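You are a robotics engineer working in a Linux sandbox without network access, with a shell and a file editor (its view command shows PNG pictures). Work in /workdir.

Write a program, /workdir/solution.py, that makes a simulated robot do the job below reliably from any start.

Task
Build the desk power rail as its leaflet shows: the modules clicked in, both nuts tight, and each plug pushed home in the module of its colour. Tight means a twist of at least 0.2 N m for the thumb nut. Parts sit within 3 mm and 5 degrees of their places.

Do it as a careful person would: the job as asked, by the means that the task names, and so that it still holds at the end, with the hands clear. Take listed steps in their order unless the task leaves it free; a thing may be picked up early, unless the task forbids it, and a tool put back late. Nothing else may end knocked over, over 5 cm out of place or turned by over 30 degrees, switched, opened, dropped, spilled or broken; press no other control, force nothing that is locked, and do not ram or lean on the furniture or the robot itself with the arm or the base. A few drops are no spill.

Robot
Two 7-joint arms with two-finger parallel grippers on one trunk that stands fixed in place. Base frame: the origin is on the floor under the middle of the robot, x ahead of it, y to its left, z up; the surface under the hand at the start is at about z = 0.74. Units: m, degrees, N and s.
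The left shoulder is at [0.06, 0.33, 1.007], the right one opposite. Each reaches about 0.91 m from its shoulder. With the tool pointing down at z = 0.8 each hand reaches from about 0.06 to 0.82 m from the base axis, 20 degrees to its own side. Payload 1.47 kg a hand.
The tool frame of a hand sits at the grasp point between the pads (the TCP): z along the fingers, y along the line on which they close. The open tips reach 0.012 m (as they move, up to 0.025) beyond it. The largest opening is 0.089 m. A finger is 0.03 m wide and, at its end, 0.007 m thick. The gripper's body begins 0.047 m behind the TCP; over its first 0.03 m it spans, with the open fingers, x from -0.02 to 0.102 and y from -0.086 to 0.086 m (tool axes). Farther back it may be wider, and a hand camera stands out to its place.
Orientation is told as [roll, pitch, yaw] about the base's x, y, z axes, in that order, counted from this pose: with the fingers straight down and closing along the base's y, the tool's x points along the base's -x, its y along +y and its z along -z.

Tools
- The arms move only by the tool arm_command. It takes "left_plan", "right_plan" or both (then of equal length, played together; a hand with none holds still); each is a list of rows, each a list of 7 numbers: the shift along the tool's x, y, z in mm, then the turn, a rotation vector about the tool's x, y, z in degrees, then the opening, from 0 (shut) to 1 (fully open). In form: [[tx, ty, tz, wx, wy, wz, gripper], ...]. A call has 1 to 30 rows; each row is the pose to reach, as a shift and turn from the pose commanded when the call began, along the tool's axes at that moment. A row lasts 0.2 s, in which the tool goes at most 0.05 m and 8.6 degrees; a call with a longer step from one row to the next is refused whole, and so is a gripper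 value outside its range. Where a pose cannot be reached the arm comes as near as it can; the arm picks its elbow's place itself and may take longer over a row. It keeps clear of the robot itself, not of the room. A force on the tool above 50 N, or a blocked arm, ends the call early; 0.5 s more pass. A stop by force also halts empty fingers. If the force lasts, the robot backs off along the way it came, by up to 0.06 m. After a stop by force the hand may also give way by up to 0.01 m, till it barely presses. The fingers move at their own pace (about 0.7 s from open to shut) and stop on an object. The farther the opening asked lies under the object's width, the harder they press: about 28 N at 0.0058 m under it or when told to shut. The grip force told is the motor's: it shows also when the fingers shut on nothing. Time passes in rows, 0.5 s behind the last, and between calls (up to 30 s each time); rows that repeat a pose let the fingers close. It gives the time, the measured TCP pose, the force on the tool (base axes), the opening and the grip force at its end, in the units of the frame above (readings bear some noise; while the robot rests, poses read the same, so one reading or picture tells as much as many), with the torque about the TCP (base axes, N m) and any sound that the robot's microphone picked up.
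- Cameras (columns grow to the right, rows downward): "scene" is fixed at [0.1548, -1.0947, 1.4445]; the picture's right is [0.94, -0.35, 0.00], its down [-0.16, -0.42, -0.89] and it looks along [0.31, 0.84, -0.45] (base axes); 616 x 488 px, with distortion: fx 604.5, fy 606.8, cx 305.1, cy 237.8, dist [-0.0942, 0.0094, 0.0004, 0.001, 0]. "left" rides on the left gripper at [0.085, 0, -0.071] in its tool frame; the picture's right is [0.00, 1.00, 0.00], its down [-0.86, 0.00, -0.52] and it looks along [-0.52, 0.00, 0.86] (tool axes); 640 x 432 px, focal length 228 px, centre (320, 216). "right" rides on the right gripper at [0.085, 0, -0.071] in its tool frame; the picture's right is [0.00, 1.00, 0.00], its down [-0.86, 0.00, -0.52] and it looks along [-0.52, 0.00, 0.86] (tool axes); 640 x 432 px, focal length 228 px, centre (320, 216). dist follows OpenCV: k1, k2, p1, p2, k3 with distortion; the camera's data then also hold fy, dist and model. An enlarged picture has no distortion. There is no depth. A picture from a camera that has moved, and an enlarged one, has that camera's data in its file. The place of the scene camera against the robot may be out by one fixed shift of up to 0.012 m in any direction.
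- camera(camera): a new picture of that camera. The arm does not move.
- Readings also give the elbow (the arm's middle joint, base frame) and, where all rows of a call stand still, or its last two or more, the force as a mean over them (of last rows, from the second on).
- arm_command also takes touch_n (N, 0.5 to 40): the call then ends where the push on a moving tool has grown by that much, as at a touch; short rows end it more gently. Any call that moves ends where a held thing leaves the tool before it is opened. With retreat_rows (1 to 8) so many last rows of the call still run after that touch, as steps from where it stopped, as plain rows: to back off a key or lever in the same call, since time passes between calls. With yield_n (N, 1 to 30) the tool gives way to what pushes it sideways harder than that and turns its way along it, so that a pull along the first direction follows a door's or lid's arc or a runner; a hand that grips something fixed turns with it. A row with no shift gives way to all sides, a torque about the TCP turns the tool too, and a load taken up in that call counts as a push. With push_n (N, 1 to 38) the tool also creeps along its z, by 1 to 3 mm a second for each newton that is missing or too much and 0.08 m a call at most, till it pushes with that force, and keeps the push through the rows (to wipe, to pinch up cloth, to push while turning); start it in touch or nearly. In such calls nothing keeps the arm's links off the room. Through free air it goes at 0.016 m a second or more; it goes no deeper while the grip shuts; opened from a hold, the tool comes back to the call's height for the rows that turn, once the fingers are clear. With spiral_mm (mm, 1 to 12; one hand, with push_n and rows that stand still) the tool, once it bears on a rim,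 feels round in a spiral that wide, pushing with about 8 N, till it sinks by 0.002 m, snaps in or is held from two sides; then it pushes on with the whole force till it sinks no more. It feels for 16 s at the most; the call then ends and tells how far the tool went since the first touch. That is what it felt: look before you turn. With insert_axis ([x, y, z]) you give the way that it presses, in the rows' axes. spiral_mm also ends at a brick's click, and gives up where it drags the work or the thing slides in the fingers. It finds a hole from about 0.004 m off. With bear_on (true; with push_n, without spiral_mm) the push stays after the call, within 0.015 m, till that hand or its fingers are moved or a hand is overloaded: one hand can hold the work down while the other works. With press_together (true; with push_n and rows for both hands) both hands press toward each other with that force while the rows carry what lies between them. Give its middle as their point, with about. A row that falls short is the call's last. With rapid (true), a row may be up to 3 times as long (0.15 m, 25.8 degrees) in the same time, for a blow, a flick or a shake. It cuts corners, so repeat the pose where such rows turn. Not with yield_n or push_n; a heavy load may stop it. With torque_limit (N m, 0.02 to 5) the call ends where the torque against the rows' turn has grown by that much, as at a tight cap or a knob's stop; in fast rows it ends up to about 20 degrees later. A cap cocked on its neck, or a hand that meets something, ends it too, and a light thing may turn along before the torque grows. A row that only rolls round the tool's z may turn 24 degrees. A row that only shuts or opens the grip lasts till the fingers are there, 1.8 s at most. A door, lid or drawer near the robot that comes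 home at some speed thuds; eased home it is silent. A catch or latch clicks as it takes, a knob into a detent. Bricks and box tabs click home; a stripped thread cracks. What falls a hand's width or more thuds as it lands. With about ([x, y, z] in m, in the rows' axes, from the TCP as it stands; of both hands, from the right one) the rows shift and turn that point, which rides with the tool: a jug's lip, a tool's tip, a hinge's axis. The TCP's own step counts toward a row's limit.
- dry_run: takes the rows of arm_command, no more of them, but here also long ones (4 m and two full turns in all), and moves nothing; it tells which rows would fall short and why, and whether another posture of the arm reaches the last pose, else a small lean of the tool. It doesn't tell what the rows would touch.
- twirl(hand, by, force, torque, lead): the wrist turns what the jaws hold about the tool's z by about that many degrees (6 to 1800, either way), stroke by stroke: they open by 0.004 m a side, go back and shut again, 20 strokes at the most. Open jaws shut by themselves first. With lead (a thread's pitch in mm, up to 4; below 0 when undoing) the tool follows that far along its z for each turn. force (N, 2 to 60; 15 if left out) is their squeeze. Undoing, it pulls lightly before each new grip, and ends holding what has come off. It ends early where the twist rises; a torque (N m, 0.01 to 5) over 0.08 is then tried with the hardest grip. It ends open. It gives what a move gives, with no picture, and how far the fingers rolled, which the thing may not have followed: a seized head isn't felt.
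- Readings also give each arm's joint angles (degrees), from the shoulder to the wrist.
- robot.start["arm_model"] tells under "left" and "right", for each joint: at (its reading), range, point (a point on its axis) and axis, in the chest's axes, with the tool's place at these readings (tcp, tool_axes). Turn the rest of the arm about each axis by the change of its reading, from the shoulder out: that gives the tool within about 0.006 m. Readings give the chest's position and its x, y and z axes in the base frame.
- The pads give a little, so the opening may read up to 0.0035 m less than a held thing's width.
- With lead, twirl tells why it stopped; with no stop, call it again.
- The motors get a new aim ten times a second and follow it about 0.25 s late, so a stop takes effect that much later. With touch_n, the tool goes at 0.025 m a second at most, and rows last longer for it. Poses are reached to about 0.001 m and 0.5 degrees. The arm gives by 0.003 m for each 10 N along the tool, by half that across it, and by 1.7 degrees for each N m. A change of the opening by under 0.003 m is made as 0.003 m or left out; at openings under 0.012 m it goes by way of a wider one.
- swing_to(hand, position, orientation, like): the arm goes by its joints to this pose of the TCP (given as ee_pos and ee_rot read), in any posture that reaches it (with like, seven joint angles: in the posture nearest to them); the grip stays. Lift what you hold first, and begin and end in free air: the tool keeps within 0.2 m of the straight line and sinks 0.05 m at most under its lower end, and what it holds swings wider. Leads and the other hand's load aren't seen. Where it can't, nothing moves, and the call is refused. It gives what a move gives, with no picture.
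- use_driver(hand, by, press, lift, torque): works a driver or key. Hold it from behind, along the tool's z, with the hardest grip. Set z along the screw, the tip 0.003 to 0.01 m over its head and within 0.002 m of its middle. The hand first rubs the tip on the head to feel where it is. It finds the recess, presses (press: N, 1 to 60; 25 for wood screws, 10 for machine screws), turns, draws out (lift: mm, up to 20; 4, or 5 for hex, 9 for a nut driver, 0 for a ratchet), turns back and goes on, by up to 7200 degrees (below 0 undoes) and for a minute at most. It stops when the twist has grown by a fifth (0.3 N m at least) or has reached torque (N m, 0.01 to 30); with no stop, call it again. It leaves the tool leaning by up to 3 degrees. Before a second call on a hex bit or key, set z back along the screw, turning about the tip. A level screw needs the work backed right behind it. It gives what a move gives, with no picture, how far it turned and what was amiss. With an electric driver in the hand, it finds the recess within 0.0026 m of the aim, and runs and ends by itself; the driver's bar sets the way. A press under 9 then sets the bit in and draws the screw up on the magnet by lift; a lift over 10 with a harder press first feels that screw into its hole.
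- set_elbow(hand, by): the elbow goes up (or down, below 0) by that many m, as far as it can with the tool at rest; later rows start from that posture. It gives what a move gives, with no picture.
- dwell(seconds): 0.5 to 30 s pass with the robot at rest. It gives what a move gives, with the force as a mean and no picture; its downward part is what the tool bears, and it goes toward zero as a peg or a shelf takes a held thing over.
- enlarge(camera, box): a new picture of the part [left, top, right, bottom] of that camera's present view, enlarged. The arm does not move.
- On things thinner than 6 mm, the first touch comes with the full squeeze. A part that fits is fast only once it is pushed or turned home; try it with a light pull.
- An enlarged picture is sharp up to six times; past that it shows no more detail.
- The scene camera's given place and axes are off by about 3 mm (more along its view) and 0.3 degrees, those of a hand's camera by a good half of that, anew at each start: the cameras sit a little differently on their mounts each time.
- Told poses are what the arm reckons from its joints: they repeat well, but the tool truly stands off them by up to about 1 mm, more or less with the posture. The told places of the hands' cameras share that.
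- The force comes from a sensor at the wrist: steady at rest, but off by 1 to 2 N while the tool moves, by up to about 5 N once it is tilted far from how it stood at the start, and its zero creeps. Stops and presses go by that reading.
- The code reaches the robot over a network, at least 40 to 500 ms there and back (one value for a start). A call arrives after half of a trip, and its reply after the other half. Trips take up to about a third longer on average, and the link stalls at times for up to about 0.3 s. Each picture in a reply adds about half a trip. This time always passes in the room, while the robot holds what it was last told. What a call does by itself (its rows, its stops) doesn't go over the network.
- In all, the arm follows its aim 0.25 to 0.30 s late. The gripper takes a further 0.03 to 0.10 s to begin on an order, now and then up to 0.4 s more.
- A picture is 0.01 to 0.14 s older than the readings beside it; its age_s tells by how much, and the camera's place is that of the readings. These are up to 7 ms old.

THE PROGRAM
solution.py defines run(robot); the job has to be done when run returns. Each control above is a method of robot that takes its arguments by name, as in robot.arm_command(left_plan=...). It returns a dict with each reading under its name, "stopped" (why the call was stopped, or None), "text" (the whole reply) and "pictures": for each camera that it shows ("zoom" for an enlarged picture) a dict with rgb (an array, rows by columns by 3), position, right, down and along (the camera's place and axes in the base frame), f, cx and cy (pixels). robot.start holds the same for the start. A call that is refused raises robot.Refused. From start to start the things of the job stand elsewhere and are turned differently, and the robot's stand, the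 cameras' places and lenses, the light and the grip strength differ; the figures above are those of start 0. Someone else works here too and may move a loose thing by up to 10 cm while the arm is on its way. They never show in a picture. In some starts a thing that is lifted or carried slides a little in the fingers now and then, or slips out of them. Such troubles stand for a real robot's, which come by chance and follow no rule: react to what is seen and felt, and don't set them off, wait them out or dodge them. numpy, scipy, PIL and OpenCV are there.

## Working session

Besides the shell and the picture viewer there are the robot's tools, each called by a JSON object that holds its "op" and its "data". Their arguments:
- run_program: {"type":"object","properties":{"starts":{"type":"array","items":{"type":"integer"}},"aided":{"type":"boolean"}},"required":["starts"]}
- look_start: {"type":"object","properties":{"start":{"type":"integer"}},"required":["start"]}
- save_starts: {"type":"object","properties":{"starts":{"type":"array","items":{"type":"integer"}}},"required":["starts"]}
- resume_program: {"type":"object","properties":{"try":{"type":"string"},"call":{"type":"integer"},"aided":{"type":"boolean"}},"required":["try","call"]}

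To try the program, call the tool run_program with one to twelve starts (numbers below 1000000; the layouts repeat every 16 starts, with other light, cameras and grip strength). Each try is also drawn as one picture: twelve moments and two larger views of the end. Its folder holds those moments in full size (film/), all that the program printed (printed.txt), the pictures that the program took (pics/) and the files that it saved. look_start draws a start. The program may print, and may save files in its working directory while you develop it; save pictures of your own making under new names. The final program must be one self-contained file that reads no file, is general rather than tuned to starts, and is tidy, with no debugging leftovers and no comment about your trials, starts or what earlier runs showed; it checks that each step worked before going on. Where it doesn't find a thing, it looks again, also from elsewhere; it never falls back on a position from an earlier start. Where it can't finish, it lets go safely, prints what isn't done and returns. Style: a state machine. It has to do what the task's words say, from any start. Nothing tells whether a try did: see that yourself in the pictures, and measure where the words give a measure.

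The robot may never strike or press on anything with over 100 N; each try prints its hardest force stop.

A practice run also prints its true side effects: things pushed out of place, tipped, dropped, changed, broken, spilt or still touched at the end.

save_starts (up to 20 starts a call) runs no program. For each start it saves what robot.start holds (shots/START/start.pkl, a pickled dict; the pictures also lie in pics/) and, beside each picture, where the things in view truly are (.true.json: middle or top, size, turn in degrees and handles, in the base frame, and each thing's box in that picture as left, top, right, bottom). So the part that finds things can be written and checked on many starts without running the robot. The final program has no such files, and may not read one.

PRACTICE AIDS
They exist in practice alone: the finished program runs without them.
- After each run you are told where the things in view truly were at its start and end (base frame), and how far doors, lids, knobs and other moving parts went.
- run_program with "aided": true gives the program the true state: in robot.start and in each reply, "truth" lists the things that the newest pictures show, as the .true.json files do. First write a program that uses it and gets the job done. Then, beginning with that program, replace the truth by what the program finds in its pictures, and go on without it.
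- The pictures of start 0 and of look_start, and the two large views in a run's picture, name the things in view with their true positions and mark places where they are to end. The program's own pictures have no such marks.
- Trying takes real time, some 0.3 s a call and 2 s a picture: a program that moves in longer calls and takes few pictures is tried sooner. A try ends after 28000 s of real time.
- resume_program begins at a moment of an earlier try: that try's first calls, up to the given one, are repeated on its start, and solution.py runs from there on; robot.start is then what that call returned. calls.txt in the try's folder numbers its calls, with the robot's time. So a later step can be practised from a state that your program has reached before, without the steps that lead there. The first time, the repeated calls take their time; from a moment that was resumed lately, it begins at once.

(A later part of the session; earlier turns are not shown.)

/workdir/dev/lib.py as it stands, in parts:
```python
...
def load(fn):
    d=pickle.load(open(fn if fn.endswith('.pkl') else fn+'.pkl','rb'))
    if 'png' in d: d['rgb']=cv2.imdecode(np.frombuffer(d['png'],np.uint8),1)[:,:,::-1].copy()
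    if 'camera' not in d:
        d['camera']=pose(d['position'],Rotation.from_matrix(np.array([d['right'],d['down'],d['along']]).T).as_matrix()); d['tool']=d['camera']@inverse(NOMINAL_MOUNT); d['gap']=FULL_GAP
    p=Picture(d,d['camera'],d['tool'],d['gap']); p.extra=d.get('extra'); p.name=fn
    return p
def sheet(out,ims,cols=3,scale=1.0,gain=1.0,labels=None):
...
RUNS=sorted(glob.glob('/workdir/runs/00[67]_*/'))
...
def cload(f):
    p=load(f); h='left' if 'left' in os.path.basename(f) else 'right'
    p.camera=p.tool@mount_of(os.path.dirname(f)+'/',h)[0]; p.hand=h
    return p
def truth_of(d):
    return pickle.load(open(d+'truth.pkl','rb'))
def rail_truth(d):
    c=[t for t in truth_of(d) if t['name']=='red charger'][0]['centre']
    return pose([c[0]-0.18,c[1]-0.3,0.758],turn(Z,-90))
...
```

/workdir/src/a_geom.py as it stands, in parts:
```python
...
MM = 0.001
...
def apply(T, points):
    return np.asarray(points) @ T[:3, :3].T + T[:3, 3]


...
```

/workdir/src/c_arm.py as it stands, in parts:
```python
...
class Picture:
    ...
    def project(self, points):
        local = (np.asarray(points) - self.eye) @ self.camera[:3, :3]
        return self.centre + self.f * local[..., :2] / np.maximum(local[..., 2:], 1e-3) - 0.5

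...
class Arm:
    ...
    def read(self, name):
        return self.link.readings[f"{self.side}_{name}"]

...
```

```bash
cd /workdir && cut -c1-420 runs/009_start0/log.txt
```

```text
down t16 [687.6 444.  804.2] [-0.1, 0.3, 78.2] F [0.0, 0.3, 0.1] M [-0.03, 0.01, 0.01] gap 56.8 0.0 None []
grip t18 [687.6 444.  804.7] [-0.2, 0.3, 78.2] F [0.1, 0.1, 0.3] M [-0.01, 0.0, 0.01] gap 39.2 27.2 None []
lifted t20 [687.6 444.9 903.3] [-0.1, 0.1, 78.3] F [-0.1, 0.1, 0.2] M [-0.02, -0.01, 0.0] gap 31.2 0.0 stopped in row 8 (left hand): the held thing left the tool; the commanded pose is now the measured one ['stopped in row 8 (left hand): the held thing left the tool; the commanded pose is now the measured one']
touch (seat 809.4) t31 [530.2 203.4 805.5] [0.0, 0.1, -90.1] F [0.0, 0.0, 0.3] M [0.0, 0.0, 0.0] gap 31.2 0.0 None []
push 6 t32 [529.8 202.8 795. ] [0.1, 0.0, -90.1] F [-1.2, 0.0, 2.6] M [-0.04, -0.02, 0.01] gap 31.2 0.0 None []
push 12 t35 [532.6 203.1 790.8] [-0.2, -0.3, -90.0] F [-0.5, 1.4, 11.1] M [0.0, 0.27, -0.02] gap 31.2 0.0 None []
push 20 t36 [532.9 203.1 790.6] [-0.5, -0.3, -90.0] F [-2.5, 1.9, 18.5] M [0.05, 0.52, -0.03] gap 31.6 1.0 None []
push 30 t39 [538.1 202.9 788.6] [1.3, -0.1, -89.8] F [4.9, 0.8, 17.6] M [0.0, -0.36, -0.05] gap 28.8 3.2 None []
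pull t39 [537.9 203.  788.2] [1.6, -0.3, -89.8] F [-2.3, 0.4, 2.0] M [0.0, -0.01, -0.04] gap 32.1 0.1 stopped in row 1 (left hand): the force on the tool changed by as much as was asked; the commanded pose now lies on the row's line, as far along as the tool got ["stopped in row 1 (left hand): the force on the tool changed by as much as was asked; the commanded pose now lies on the row's line, as far along as the too
open t40 [540.2 202.8 788.8] [1.7, -0.3, -89.8] F [2.0, -0.1, 0.0] M [0.04, -0.03, -0.01] gap 55.6 0.0 None []
   truth [([0.681, 0.449, 0.774], 79.0, 0)]
down t51 [462.5 286.3 804.4] [0.1, -0.1, -161.0] F [-0.1, -0.2, 0.2] M [0.02, -0.02, 0.01] gap 56.0 0.0 None []
grip t53 [462.8 286.2 804.7] [0.1, -0.1, -161.1] F [0.1, -0.3, 0.2] M [0.04, -0.01, 0.0] gap 39.2 27.9 None []
lifted t55 [462.5 286.3 904.7] [0.1, -0.1, -161.1] F [-0.1, 0.2, -0.7] M [-0.03, -0.03, 0.0] gap 39.2 28.0 None []
touch (seat 809.4) t62 [530.9  65.1 818.7] [0.2, 0.0, -89.8] F [0.0, 0.2, -0.2] M [-0.02, -0.02, 0.0] gap 39.2 27.8 stopped in row 3 (left hand): the force on the tool changed by as much as was asked; the commanded pose now lies on the row's line, as far along as the tool got ["stopped in row 3 (left hand): the force on the tool changed by as much as was asked; the commanded pose now lies on the row's line, as far al
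push 6 t64 [529.6  65.2 812.2] [-0.3, -0.2, -90.0] F [-4.4, 0.4, 3.2] M [-0.04, 0.12, -0.03] gap 39.2 27.1 None []
push 12 t66 [529.7  65.1 812.2] [-0.3, 0.0, -90.0] F [-8.2, 3.8, 12.3] M [0.11, 0.27, -0.06] gap 39.2 27.6 None []
push 20 t67 [530.2  65.3 810. ] [-0.3, -0.1, -90.0] F [-12.0, 5.6, 20.1] M [0.12, 0.34, -0.08] gap 38.8 27.7 None ['heard: snap']
push 30 t69 [530.4  65.5 809.8] [-0.4, -0.4, -90.0] F [-16.3, 8.2, 29.1] M [0.05, 0.5, -0.08] gap 38.8 27.8 None []
pull t70 [530.5  65.5 809.8] [-0.4, -0.4, -90.0] F [-13.1, 6.4, 21.9] M [-0.02, 0.38, -0.08] gap 38.8 27.8 None []
open t72 [530.3  65.5 809.8] [-0.4, -0.4, -90.0] F [-0.3, 0.1, 0.1] M [-0.01, -0.05, 0.0] gap 55.6 0.1 None []
   truth [([0.531, 0.064, 0.778], -90.0, 1)]
down t88 [ 526.7 -181.5  795.4] [-0.1, 0.1, -47.9] F [0.1, 0.0, 0.4] M [0.01, 0.01, 0.01] gap 58.8 0.0 None []
grip t90 [ 526.7 -181.6  795.3] [-0.1, 0.1, -47.9] F [0.0, 0.1, 0.4] M [0.0, -0.01, 0.01] gap 44.8 27.1 None []
lifted t92 [ 526.3 -181.7  895.7] [-0.1, 0.1, -48.0] F [0.2, 0.0, -0.3] M [0.01, 0.04, 0.0] gap 44.8 27.8 None []
block touch (seat 799.3) t104 [ 530.5 -115.9  820. ] [-0.1, 0.1, 90.0] F [0.0, -0.3, 0.5] M [-0.01, 0.0, 0.01] gap 44.8 27.5 stopped in row 4 (right hand): the force on the tool changed by as much as was asked; the commanded pose now lies on the row's line, as far along as the tool got ["stopped in row 4 (right hand): the force on the tool changed by as much as was asked; the commanded pose now lies on the row's line
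push t106 [ 530.9 -115.9  820. ] [-0.3, 0.1, 89.9] F [-2.7, -2.4, 9.1] M [-0.08, 0.09, 0.0] gap 44.8 28.0 None []
open t108 [ 530.7 -116.   819.9] [-0.1, 0.1, 90.0] F [0.1, 0.0, 0.1] M [0.01, 0.0, 0.01] gap 55.6 0.0 None []
   truth [([0.531, -0.115, 0.794], -90.0, 0), ([0.743, -0.161, 0.769], 17.0, 0)]
down t120 [ 742.6 -160.1  787.7] [-0.2, -0.4, -163.0] F [0.2, 0.2, 0.2] M [-0.02, 0.01, 0.02] gap 59.6 0.1 None []
grip t122 [ 742.7 -160.1  787.7] [-0.2, -0.4, -163.0] F [0.2, 0.1, 0.3] M [-0.03, 0.01, 0.01] gap 45.2 27.6 None []
lifted t124 [ 742.8 -160.9  888.3] [-0.2, -0.4, -163.0] F [0.3, 0.1, -0.3] M [0.0, 0.03, 0.01] gap 45.2 27.9 None []
block touch (seat 799.3) t131 [552.2 191.8 861.5] [-0.3, -0.2, 103.6] F [0.4, 0.0, -0.2] M [-0.01, 0.06, 0.0] gap 45.2 27.8 None ['right hand out of reach, approached as far as the arm can: row 4 (row 4: the arm is stretched; short by 0.019 m and 3.0 degrees)']
push t133 [552.7 192.4 841.3] [-0.3, -0.2, 103.7] F [0.3, 0.1, -0.1] M [-0.01, 0.04, 0.02] gap 45.2 27.9 None []
open t134 [552.6 192.4 841.4] [-0.3, -0.2, 103.7] F [0.3, 0.0, 0.2] M [0.0, 0.05, 0.02] gap 55.2 0.1 None []
   truth [([0.531, -0.115, 0.794], -90.0, 0), ([0.569, 0.19, 0.779], -89.0, 36)]
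down t144 [624.2  65.1 781.4] [0.1, -0.2, 89.7] F [0.3, 0.0, 0.4] M [0.0, 0.02, 0.02] gap 66.4 0.1 None []
grip t146 [624.3  64.9 781.5] [-0.1, -0.2, 89.7] F [0.2, -0.2, 0.4] M [0.0, 0.01, 0.01] gap 51.9 27.9 None []
lifted t148 [624.6  64.8 881.9] [-0.1, -0.2, 89.7] F [0.3, -0.1, -1.0] M [0.01, 0.04, 0.01] gap 51.9 27.9 None []
fascia touch (seat 801.2) t155 [530.   64.3 808.1] [0.1, 0.8, 89.7] F [2.8, 1.2, -1.7] M [-0.06, -0.01, 0.11] gap 51.9 27.5 stopped in row 4 (right hand): the force on the tool changed by as much as was asked; the commanded pose now lies on the row's line, as far along as the tool got ["stopped in row 4 (right hand): the force on the tool changed by as much as was asked; the commanded pose now lies on the row's line,
push t156 [530.3  65.8 803.2] [-0.2, 0.1, 89.8] F [-0.2, -1.5, 7.7] M [-0.03, 0.02, 0.13] gap 51.9 27.6 None []
open t158 [530.2  65.7 803.1] [-0.2, 0.1, 89.8] F [0.1, 0.1, 0.2] M [0.0, 0.01, 0.01] gap 62.4 0.1 None []
   truth [([0.53, 0.066, 0.785], -90.0, 2)]
down t170 [ 679.8 -211.3  782.2] [-0.1, -0.4, -179.9] F [0.1, 0.1, 0.3] M [-0.01, 0.01, 0.01] gap 39.6 0.0 None []
grip t172 [ 679.5 -211.3  782. ] [-0.1, -0.4, -179.9] F [0.0, 0.3, 0.3] M [-0.01, 0.06, 0.0] gap 25.6 27.5 None []
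lifted t174 [ 680.1 -211.8  881.9] [-0.1, -0.3, -179.9] F [0.2, 0.1, -0.7] M [-0.02, 0.02, 0.02] gap 25.6 28.0 None []
nut touch (seat 818.3) t181 [ 529.2 -116.7  818.1] [0.0, -0.3, -179.9] F [0.5, 0.0, 0.5] M [-0.03, 0.05, 0.01] gap 25.2 27.5 stopped in row 4 (right hand): the force on the tool changed by as much as was asked; the commanded pose now lies on the row's line, as far along as the tool got ["stopped in row 4 (right hand): the force on the tool changed by as much as was asked; the commanded pose now lies on the row's line
twirl t243 [ 529.7 -117.4  817.5] [0.1, -0.1, 9.3] F [0.1, 0.1, 0.0] M [-0.02, 0.01, -0.01] gap 37.9 0.1 None ['fingers rolled: 1070.0', 'strokes: 7']
   truth [([0.53, -0.117, 0.798], 45.0, 0), ([0.755, -0.257, 0.765], 51.0, 0)]
twirl t303 [ 529.3 -117.2  817.2] [-0.3, -0.1, 8.5] F [-0.1, 0.0, 0.2] M [0.0, -0.01, 0.0] gap 37.9 0.1 None ['fingers rolled: 900.0', 'strokes: 6']
   truth [([0.53, -0.117, 0.796], -135.0, 0), ([0.755, -0.257, 0.765], 51.0, 0)]
twirl t336 [ 529.4 -117.1  817.2] [0.3, 0.4, 162.5] F [0.1, 0.1, 0.3] M [0.0, 0.01, 0.01] gap 37.9 0.0 the twist at the wrist rose to the torque asked for ['fingers rolled: 183.0', 'strokes: 4', 'stopped: the twist at the wrist rose to the torque asked for']
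   truth [([0.53, -0.117, 0.795], 19.0, 0), ([0.755, -0.257, 0.765], 51.0, 0)]
open t338 [ 529.4 -117.1  817.2] [0.3, 0.4, 162.5] F [0.1, 0.1, 0.3] M [-0.01, 0.0, 0.01] gap 35.1 0.1 None []
down t353 [710.2 364.3 804.8] [-0.2, 0.4, -180.0] F [-0.3, 0.4, 0.1] M [-0.06, -0.06, 0.02] gap 38.4 0.1 None []
grip t355 [710.2 364.4 805.1] [-0.2, 0.4, -180.0] F [-0.5, 0.4, 0.1] M [-0.05, -0.1, 0.01] gap 23.9 27.5 None []
lifted t357 [709.3 363.8 904.8] [-0.2, 0.4, -180.0] F [-0.2, 0.3, -0.7] M [-0.02, -0.05, 0.0] gap 23.9 27.8 None []
plug touch (seat 829.9) t365 [530.2  63.5 830.1] [0.0, 0.4, 179.9] F [-1.0, -1.2, 1.4] M [-0.14, -0.02, 0.02] gap 23.9 27.0 stopped in row 4 (left hand): the force on the tool changed by as much as was asked; the commanded pose now lies on the row's line, as far along as the tool got ["stopped in row 4 (left hand): the force on the tool changed by as much as was asked; the commanded pose now lies on the row's line, a
spiral t370 [530.5  63.1 821.6] [-0.8, 0.1, 179.9] F [0.1, -1.1, -0.2] M [-0.19, 0.01, 0.06] gap 23.9 27.6 stopped in row 3 (left hand): it sank and bears again, or is held from two sides; the commanded pose is now the measured one ['the left tool went since the first touch: [0.0002, -0.0005, -0.0078]', 'stopped in row 3 (left hand): it sank and bears again, or is held from two sides; the commanded pose is now the me
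push t372 [531.1  63.3 816.9] [-0.5, 0.1, 179.9] F [-16.1, 8.3, 33.1] M [0.0, 0.33, 0.04] gap 23.9 27.7 None ['heard: snap']
open t374 [531.   63.5 817. ] [-0.5, 0.2, 179.9] F [-0.3, 0.2, 0.1] M [-0.04, -0.08, 0.01] gap 34.0 0.1 None []
   truth [([0.531, 0.064, 0.8], -90.0, 0)]
grip plug t384 [711.4 303.6 803.1] [-0.2, 0.3, 180.0] F [-1.7, -0.2, 8.8] M [-0.17, 0.1, 0.01] gap 9.2 27.9 None []
pull plug t385 [710.4 303.9 805.5] [-0.4, 0.1, -180.0] F [0.7, 0.5, -0.8] M [-0.08, -0.1, 0.01] gap 9.2 28.0 stopped in row 4 (left hand): the force on the tool changed by as much as was asked; the commanded pose now lies on the row's line, as far along as the tool got ["stopped in row 4 (left hand): the force on the tool changed by as much as was asked; the commanded pose now lies on the row's line, as far along as 
[]
back t392 [709.9 305.4 813.4] [0.1, 0.1, 180.0] F [0.6, 0.3, 1.0] M [-0.13, -0.08, 0.02] gap 8.8 28.0 None []
open t393 [709.9 305.5 812.1] [0.1, 0.1, 180.0] F [-0.5, 0.6, -0.2] M [-0.09, -0.1, 0.01] gap 18.8 0.0 None []
grip plug t402 [709.4 250.3 816.2] [0.0, -0.1, 179.9] F [-0.2, -0.2, -0.4] M [-0.1, -0.06, 0.02] gap 14.0 28.0 None []
pull plug t403 [709.5 251.  836.6] [-0.1, -0.1, 179.9] F [-0.4, 0.6, -0.2] M [-0.09, -0.07, 0.0] gap 14.0 27.8 None []
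[]
back t409 [710.2 250.3 828.4] [0.0, -0.1, 179.9] F [-0.7, 0.2, 0.5] M [-0.07, -0.09, 0.01] gap 14.0 27.8 stopped in row 4 (left hand): the force on the tool changed by as much as was asked; the commanded pose now lies on the row's line, as far along as the tool got ["stopped in row 4 (left hand): the force on the tool changed by as much as was asked; the commanded pose now lies on the row's line, as far along as the 
open t410 [709.6 250.7 828.5] [0.0, -0.1, 179.9] F [-0.4, 0.4, 0.0] M [-0.05, -0.09, 0.01] gap 23.9 0.1 None []
grip plug t418 [709.2 195.3 827.9] [0.0, -0.1, 179.9] F [-0.3, 0.8, 0.0] M [-0.1, -0.04, 0.02] gap 12.5 27.8 None []
pull plug t420 [709.2 195.4 848.6] [-0.1, -0.1, 180.0] F [-0.5, 0.4, -0.6] M [-0.04, -0.09, 0.02] gap 12.0 28.0 None []
[]
back t426 [709.9 195.2 827.8] [0.0, -0.1, 179.9] F [-0.1, 0.4, 1.8] M [-0.04, -0.03, 0.02] gap 12.0 28.1 None []
open t427 [709.7 195.2 826.4] [-0.1, -0.1, 179.9] F [-0.1, 0.6, 0.0] M [-0.08, -0.05, 0.02] gap 22.0 0.1 None []
```

View /workdir/runs/009_start0/film.png

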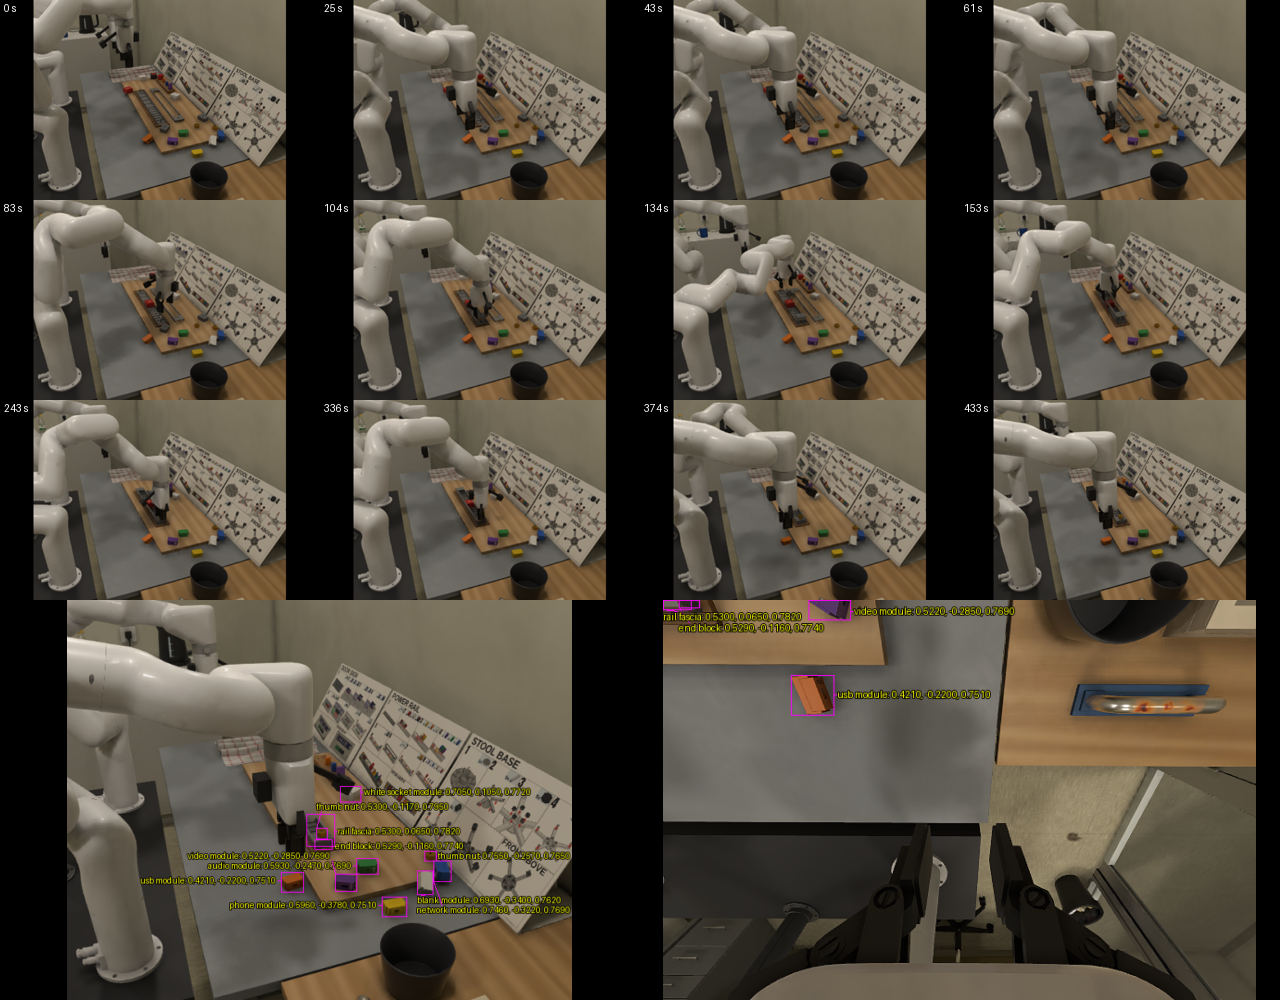

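```bash
cd /workdir && cat > dev/t10.py <<'EOF'
exec(open('/workdir/dev/lib.py').read())
import collections
S=collections.defaultdict(list)
def sample(p,P):
    uv=p.project(P); ok=((uv>2)&(uv<p.size-3)).all(1)
    return cv2.blur(p.rgb.astype(np.float32),(3,3))[uv[ok,1].round().astype(int),uv[ok,0].round().astype(int)]
def grid(xr,yr,z): return np.array([[x,y,z] for x in np.arange(*xr,6) for y in np.arange(*yr,6)])*MM
ims=[]
for d in RUNS:
    T=rail_truth(d); tr=truth_of(d)
    for f in sorted(glob.glob(d+'survey*')):
        p=cload(f); b=sample(p,apply(T,np.vstack([grid((-380,380),(-70,-42),0),grid((-380,380),(42,64),0),grid((-100,380),(130,235),0),grid((-380,-215),(-42,140),0),grid((215,380),(-42,140),0)])))
        ref=np.median(b,0); t=sample(p,apply(T,np.vstack([grid((-380,500),(-250,-100),-18),grid((410,520),(-100,240),-18)])))
        if len(b)<50: print('few',f); continue
        L=lambda c: np.log((c+2)/(ref+2))
        S['board'].append(L(np.percentile(b,[20,80],axis=0)))
        if len(t)>30: S['table'].append(L(np.percentile(t,[20,50,80],axis=0)))
        S['ref'].append(np.log(ref)[None])
        for t in tr:
            if 'fascia' in t['name']: continue
            P=np.array(t['centre'])+np.array([[x,y,0] for x in (-7,-3,3,7) for y in (-7,-3,3,7)])*MM
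            c=sample(p,P)
            if len(c)==16: S[t['name']].append(L(np.median(c,0))[None])
        if d in (RUNS[2],RUNS[6]): ims.append(p.rgb)
for k,v in S.items():
    v=np.vstack(v); f=np.column_stack([v.mean(1),v[:,0]-v[:,1],v[:,1]-v[:,2]])
    print('%-22s %3d'%(k,len(v)),*['%s %5.2f %5.2f %5.2f |'%(n,*np.percentile(f[:,i],[3,50,97])) for i,n in enumerate(('lum','r-g','g-b'))])
sheet('a',ims,4,0.75)
EOF
python3 dev/t10.py
```

```text
few /workdir/runs/007_start21/survey_right_0.pkl
board                   82 lum -0.25 -0.01  0.16 | r-g -0.04 -0.01  0.03 | g-b -0.06 -0.01  0.02 |
table                  123 lum -0.35  0.01  0.23 | r-g -0.24 -0.21 -0.19 | g-b -0.32 -0.29 -0.26 |
ref                     41 lum  4.47  4.74  5.01 | r-g  0.17  0.23  0.27 | g-b  0.30  0.34  0.41 |
switch module           13 lum -1.40 -0.69 -0.44 | r-g -0.17  0.49  1.28 | g-b -0.29 -0.19 -0.06 |
white socket module     25 lum  0.23  0.38  0.48 | r-g -0.19 -0.18 -0.16 | g-b -0.27 -0.26 -0.24 |
red socket module       12 lum -0.94 -0.59 -0.10 | r-g  0.56  0.87  1.07 | g-b -0.30 -0.18 -0.10 |
red charger             13 lum -0.90 -0.67 -0.62 | r-g  0.94  1.01  1.03 | g-b -0.16 -0.12 -0.06 |
blank module            14 lum  0.38  0.47  0.62 | r-g -0.20 -0.18 -0.17 | g-b -0.28 -0.27 -0.23 |
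usb module              14 lum -0.60 -0.24 -0.03 | r-g  0.32  0.40  0.45 | g-b  0.24  0.63  1.08 |
phone module            14 lum -0.21 -0.06  0.24 | r-g -0.05 -0.04 -0.02 | g-b  0.49  0.87  1.23 |
network module          14 lum -0.67 -0.33 -0.02 | r-g -0.73 -0.64 -0.48 | g-b -0.95 -0.87 -0.78 |
audio module            14 lum -0.58 -0.40 -0.18 | r-g -0.99 -0.89 -0.75 | g-b  0.16  0.25  0.32 |
video module            14 lum -0.41 -0.21  0.05 | r-g  0.01  0.13  0.18 | g-b -0.91 -0.87 -0.68 |
thumb nut               26 lum -0.89 -0.59 -0.01 | r-g -0.03  0.09  0.11 | g-b  0.23  0.96  1.14 |
end block               27 lum -0.59 -0.18 -0.04 | r-g -0.22 -0.20 -0.18 | g-b -0.32 -0.29 -0.25 |
numpy/_core/fromnumeric.py:3860: RuntimeWarning: Mean of empty slice.
  return _methods._mean(a, axis=axis, dtype=dtype,
numpy/_core/_methods.py:136: RuntimeWarning: invalid value encountered in divide
  ret = um.true_divide(
```

View /workdir/view/a.png

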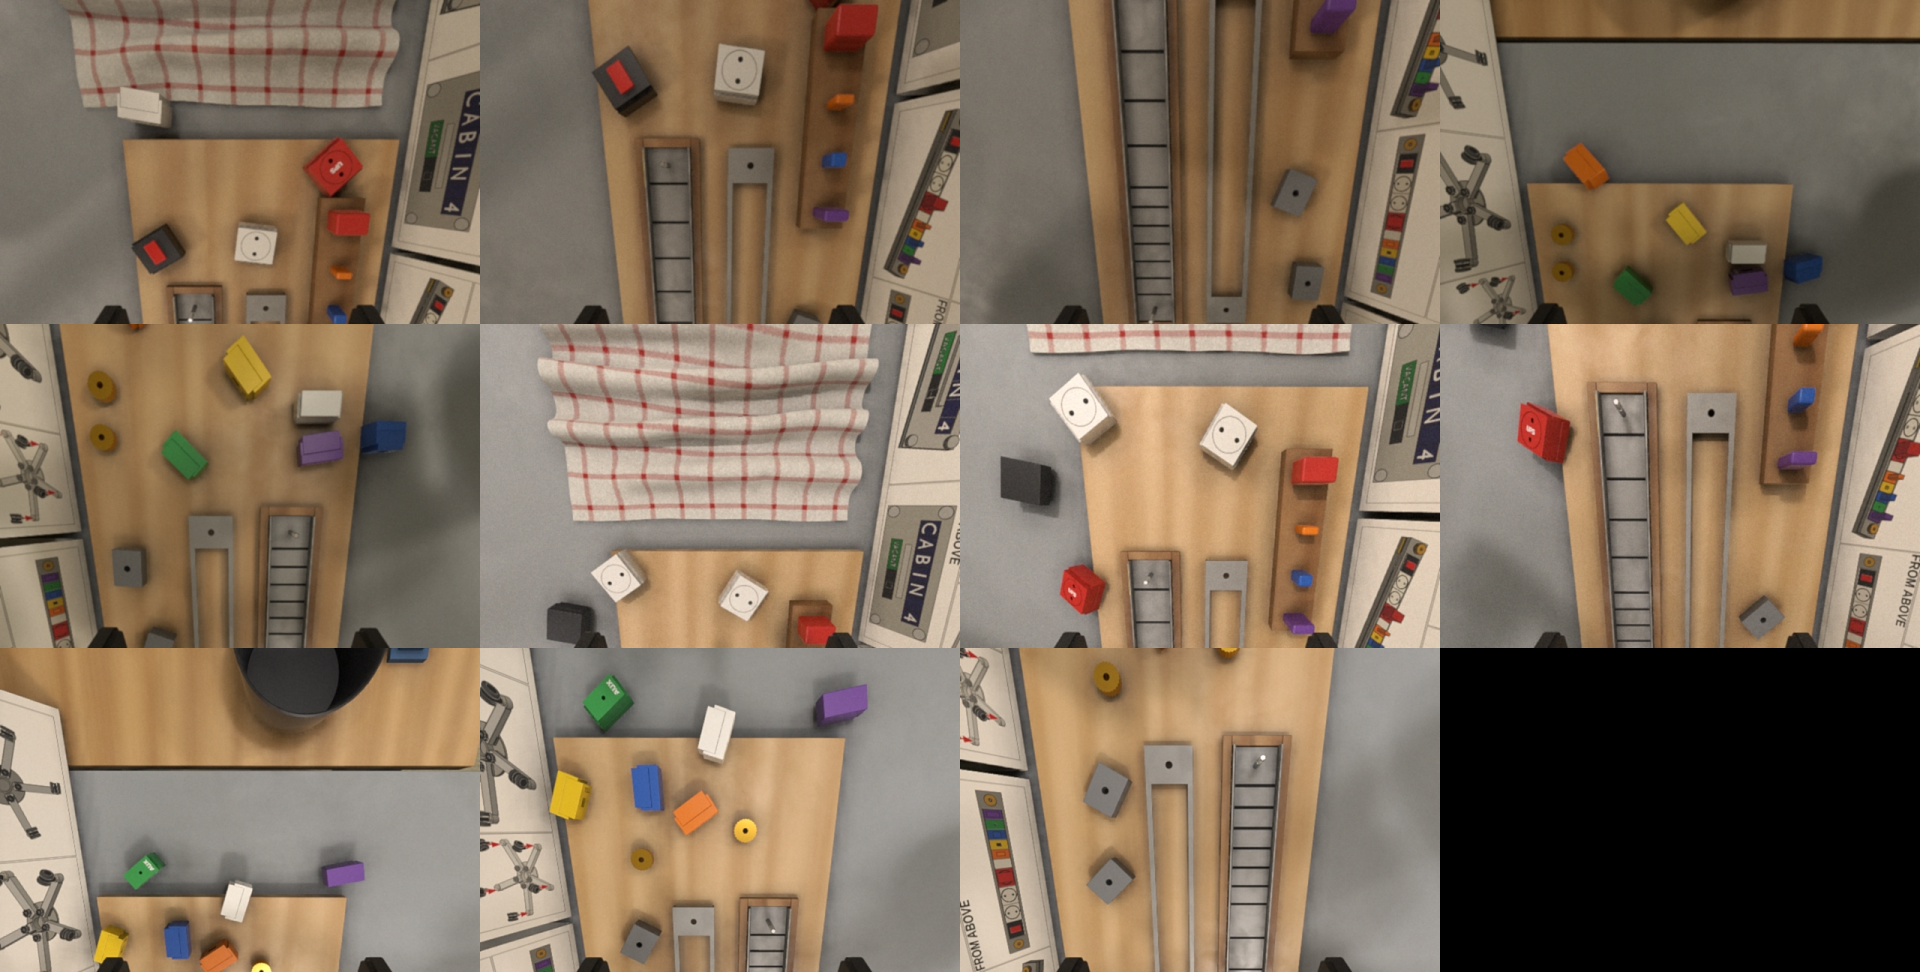

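```bash
cd /workdir && cat > dev/t9.py <<'EOF'
exec(open('/workdir/dev/lib.py').read())
d='runs/009_start0/'
n='hand_1 above_red hand_2 above_fascia above_nut nut_0 nut_2 hand_6 above_plug plug_9 plug_14 plug_12'.split()
sheet('a',[load(d+f).rgb for f in n],3,gain=1.2,labels=n)
EOF
python3 dev/t9.py
```

```text
(no output)
```

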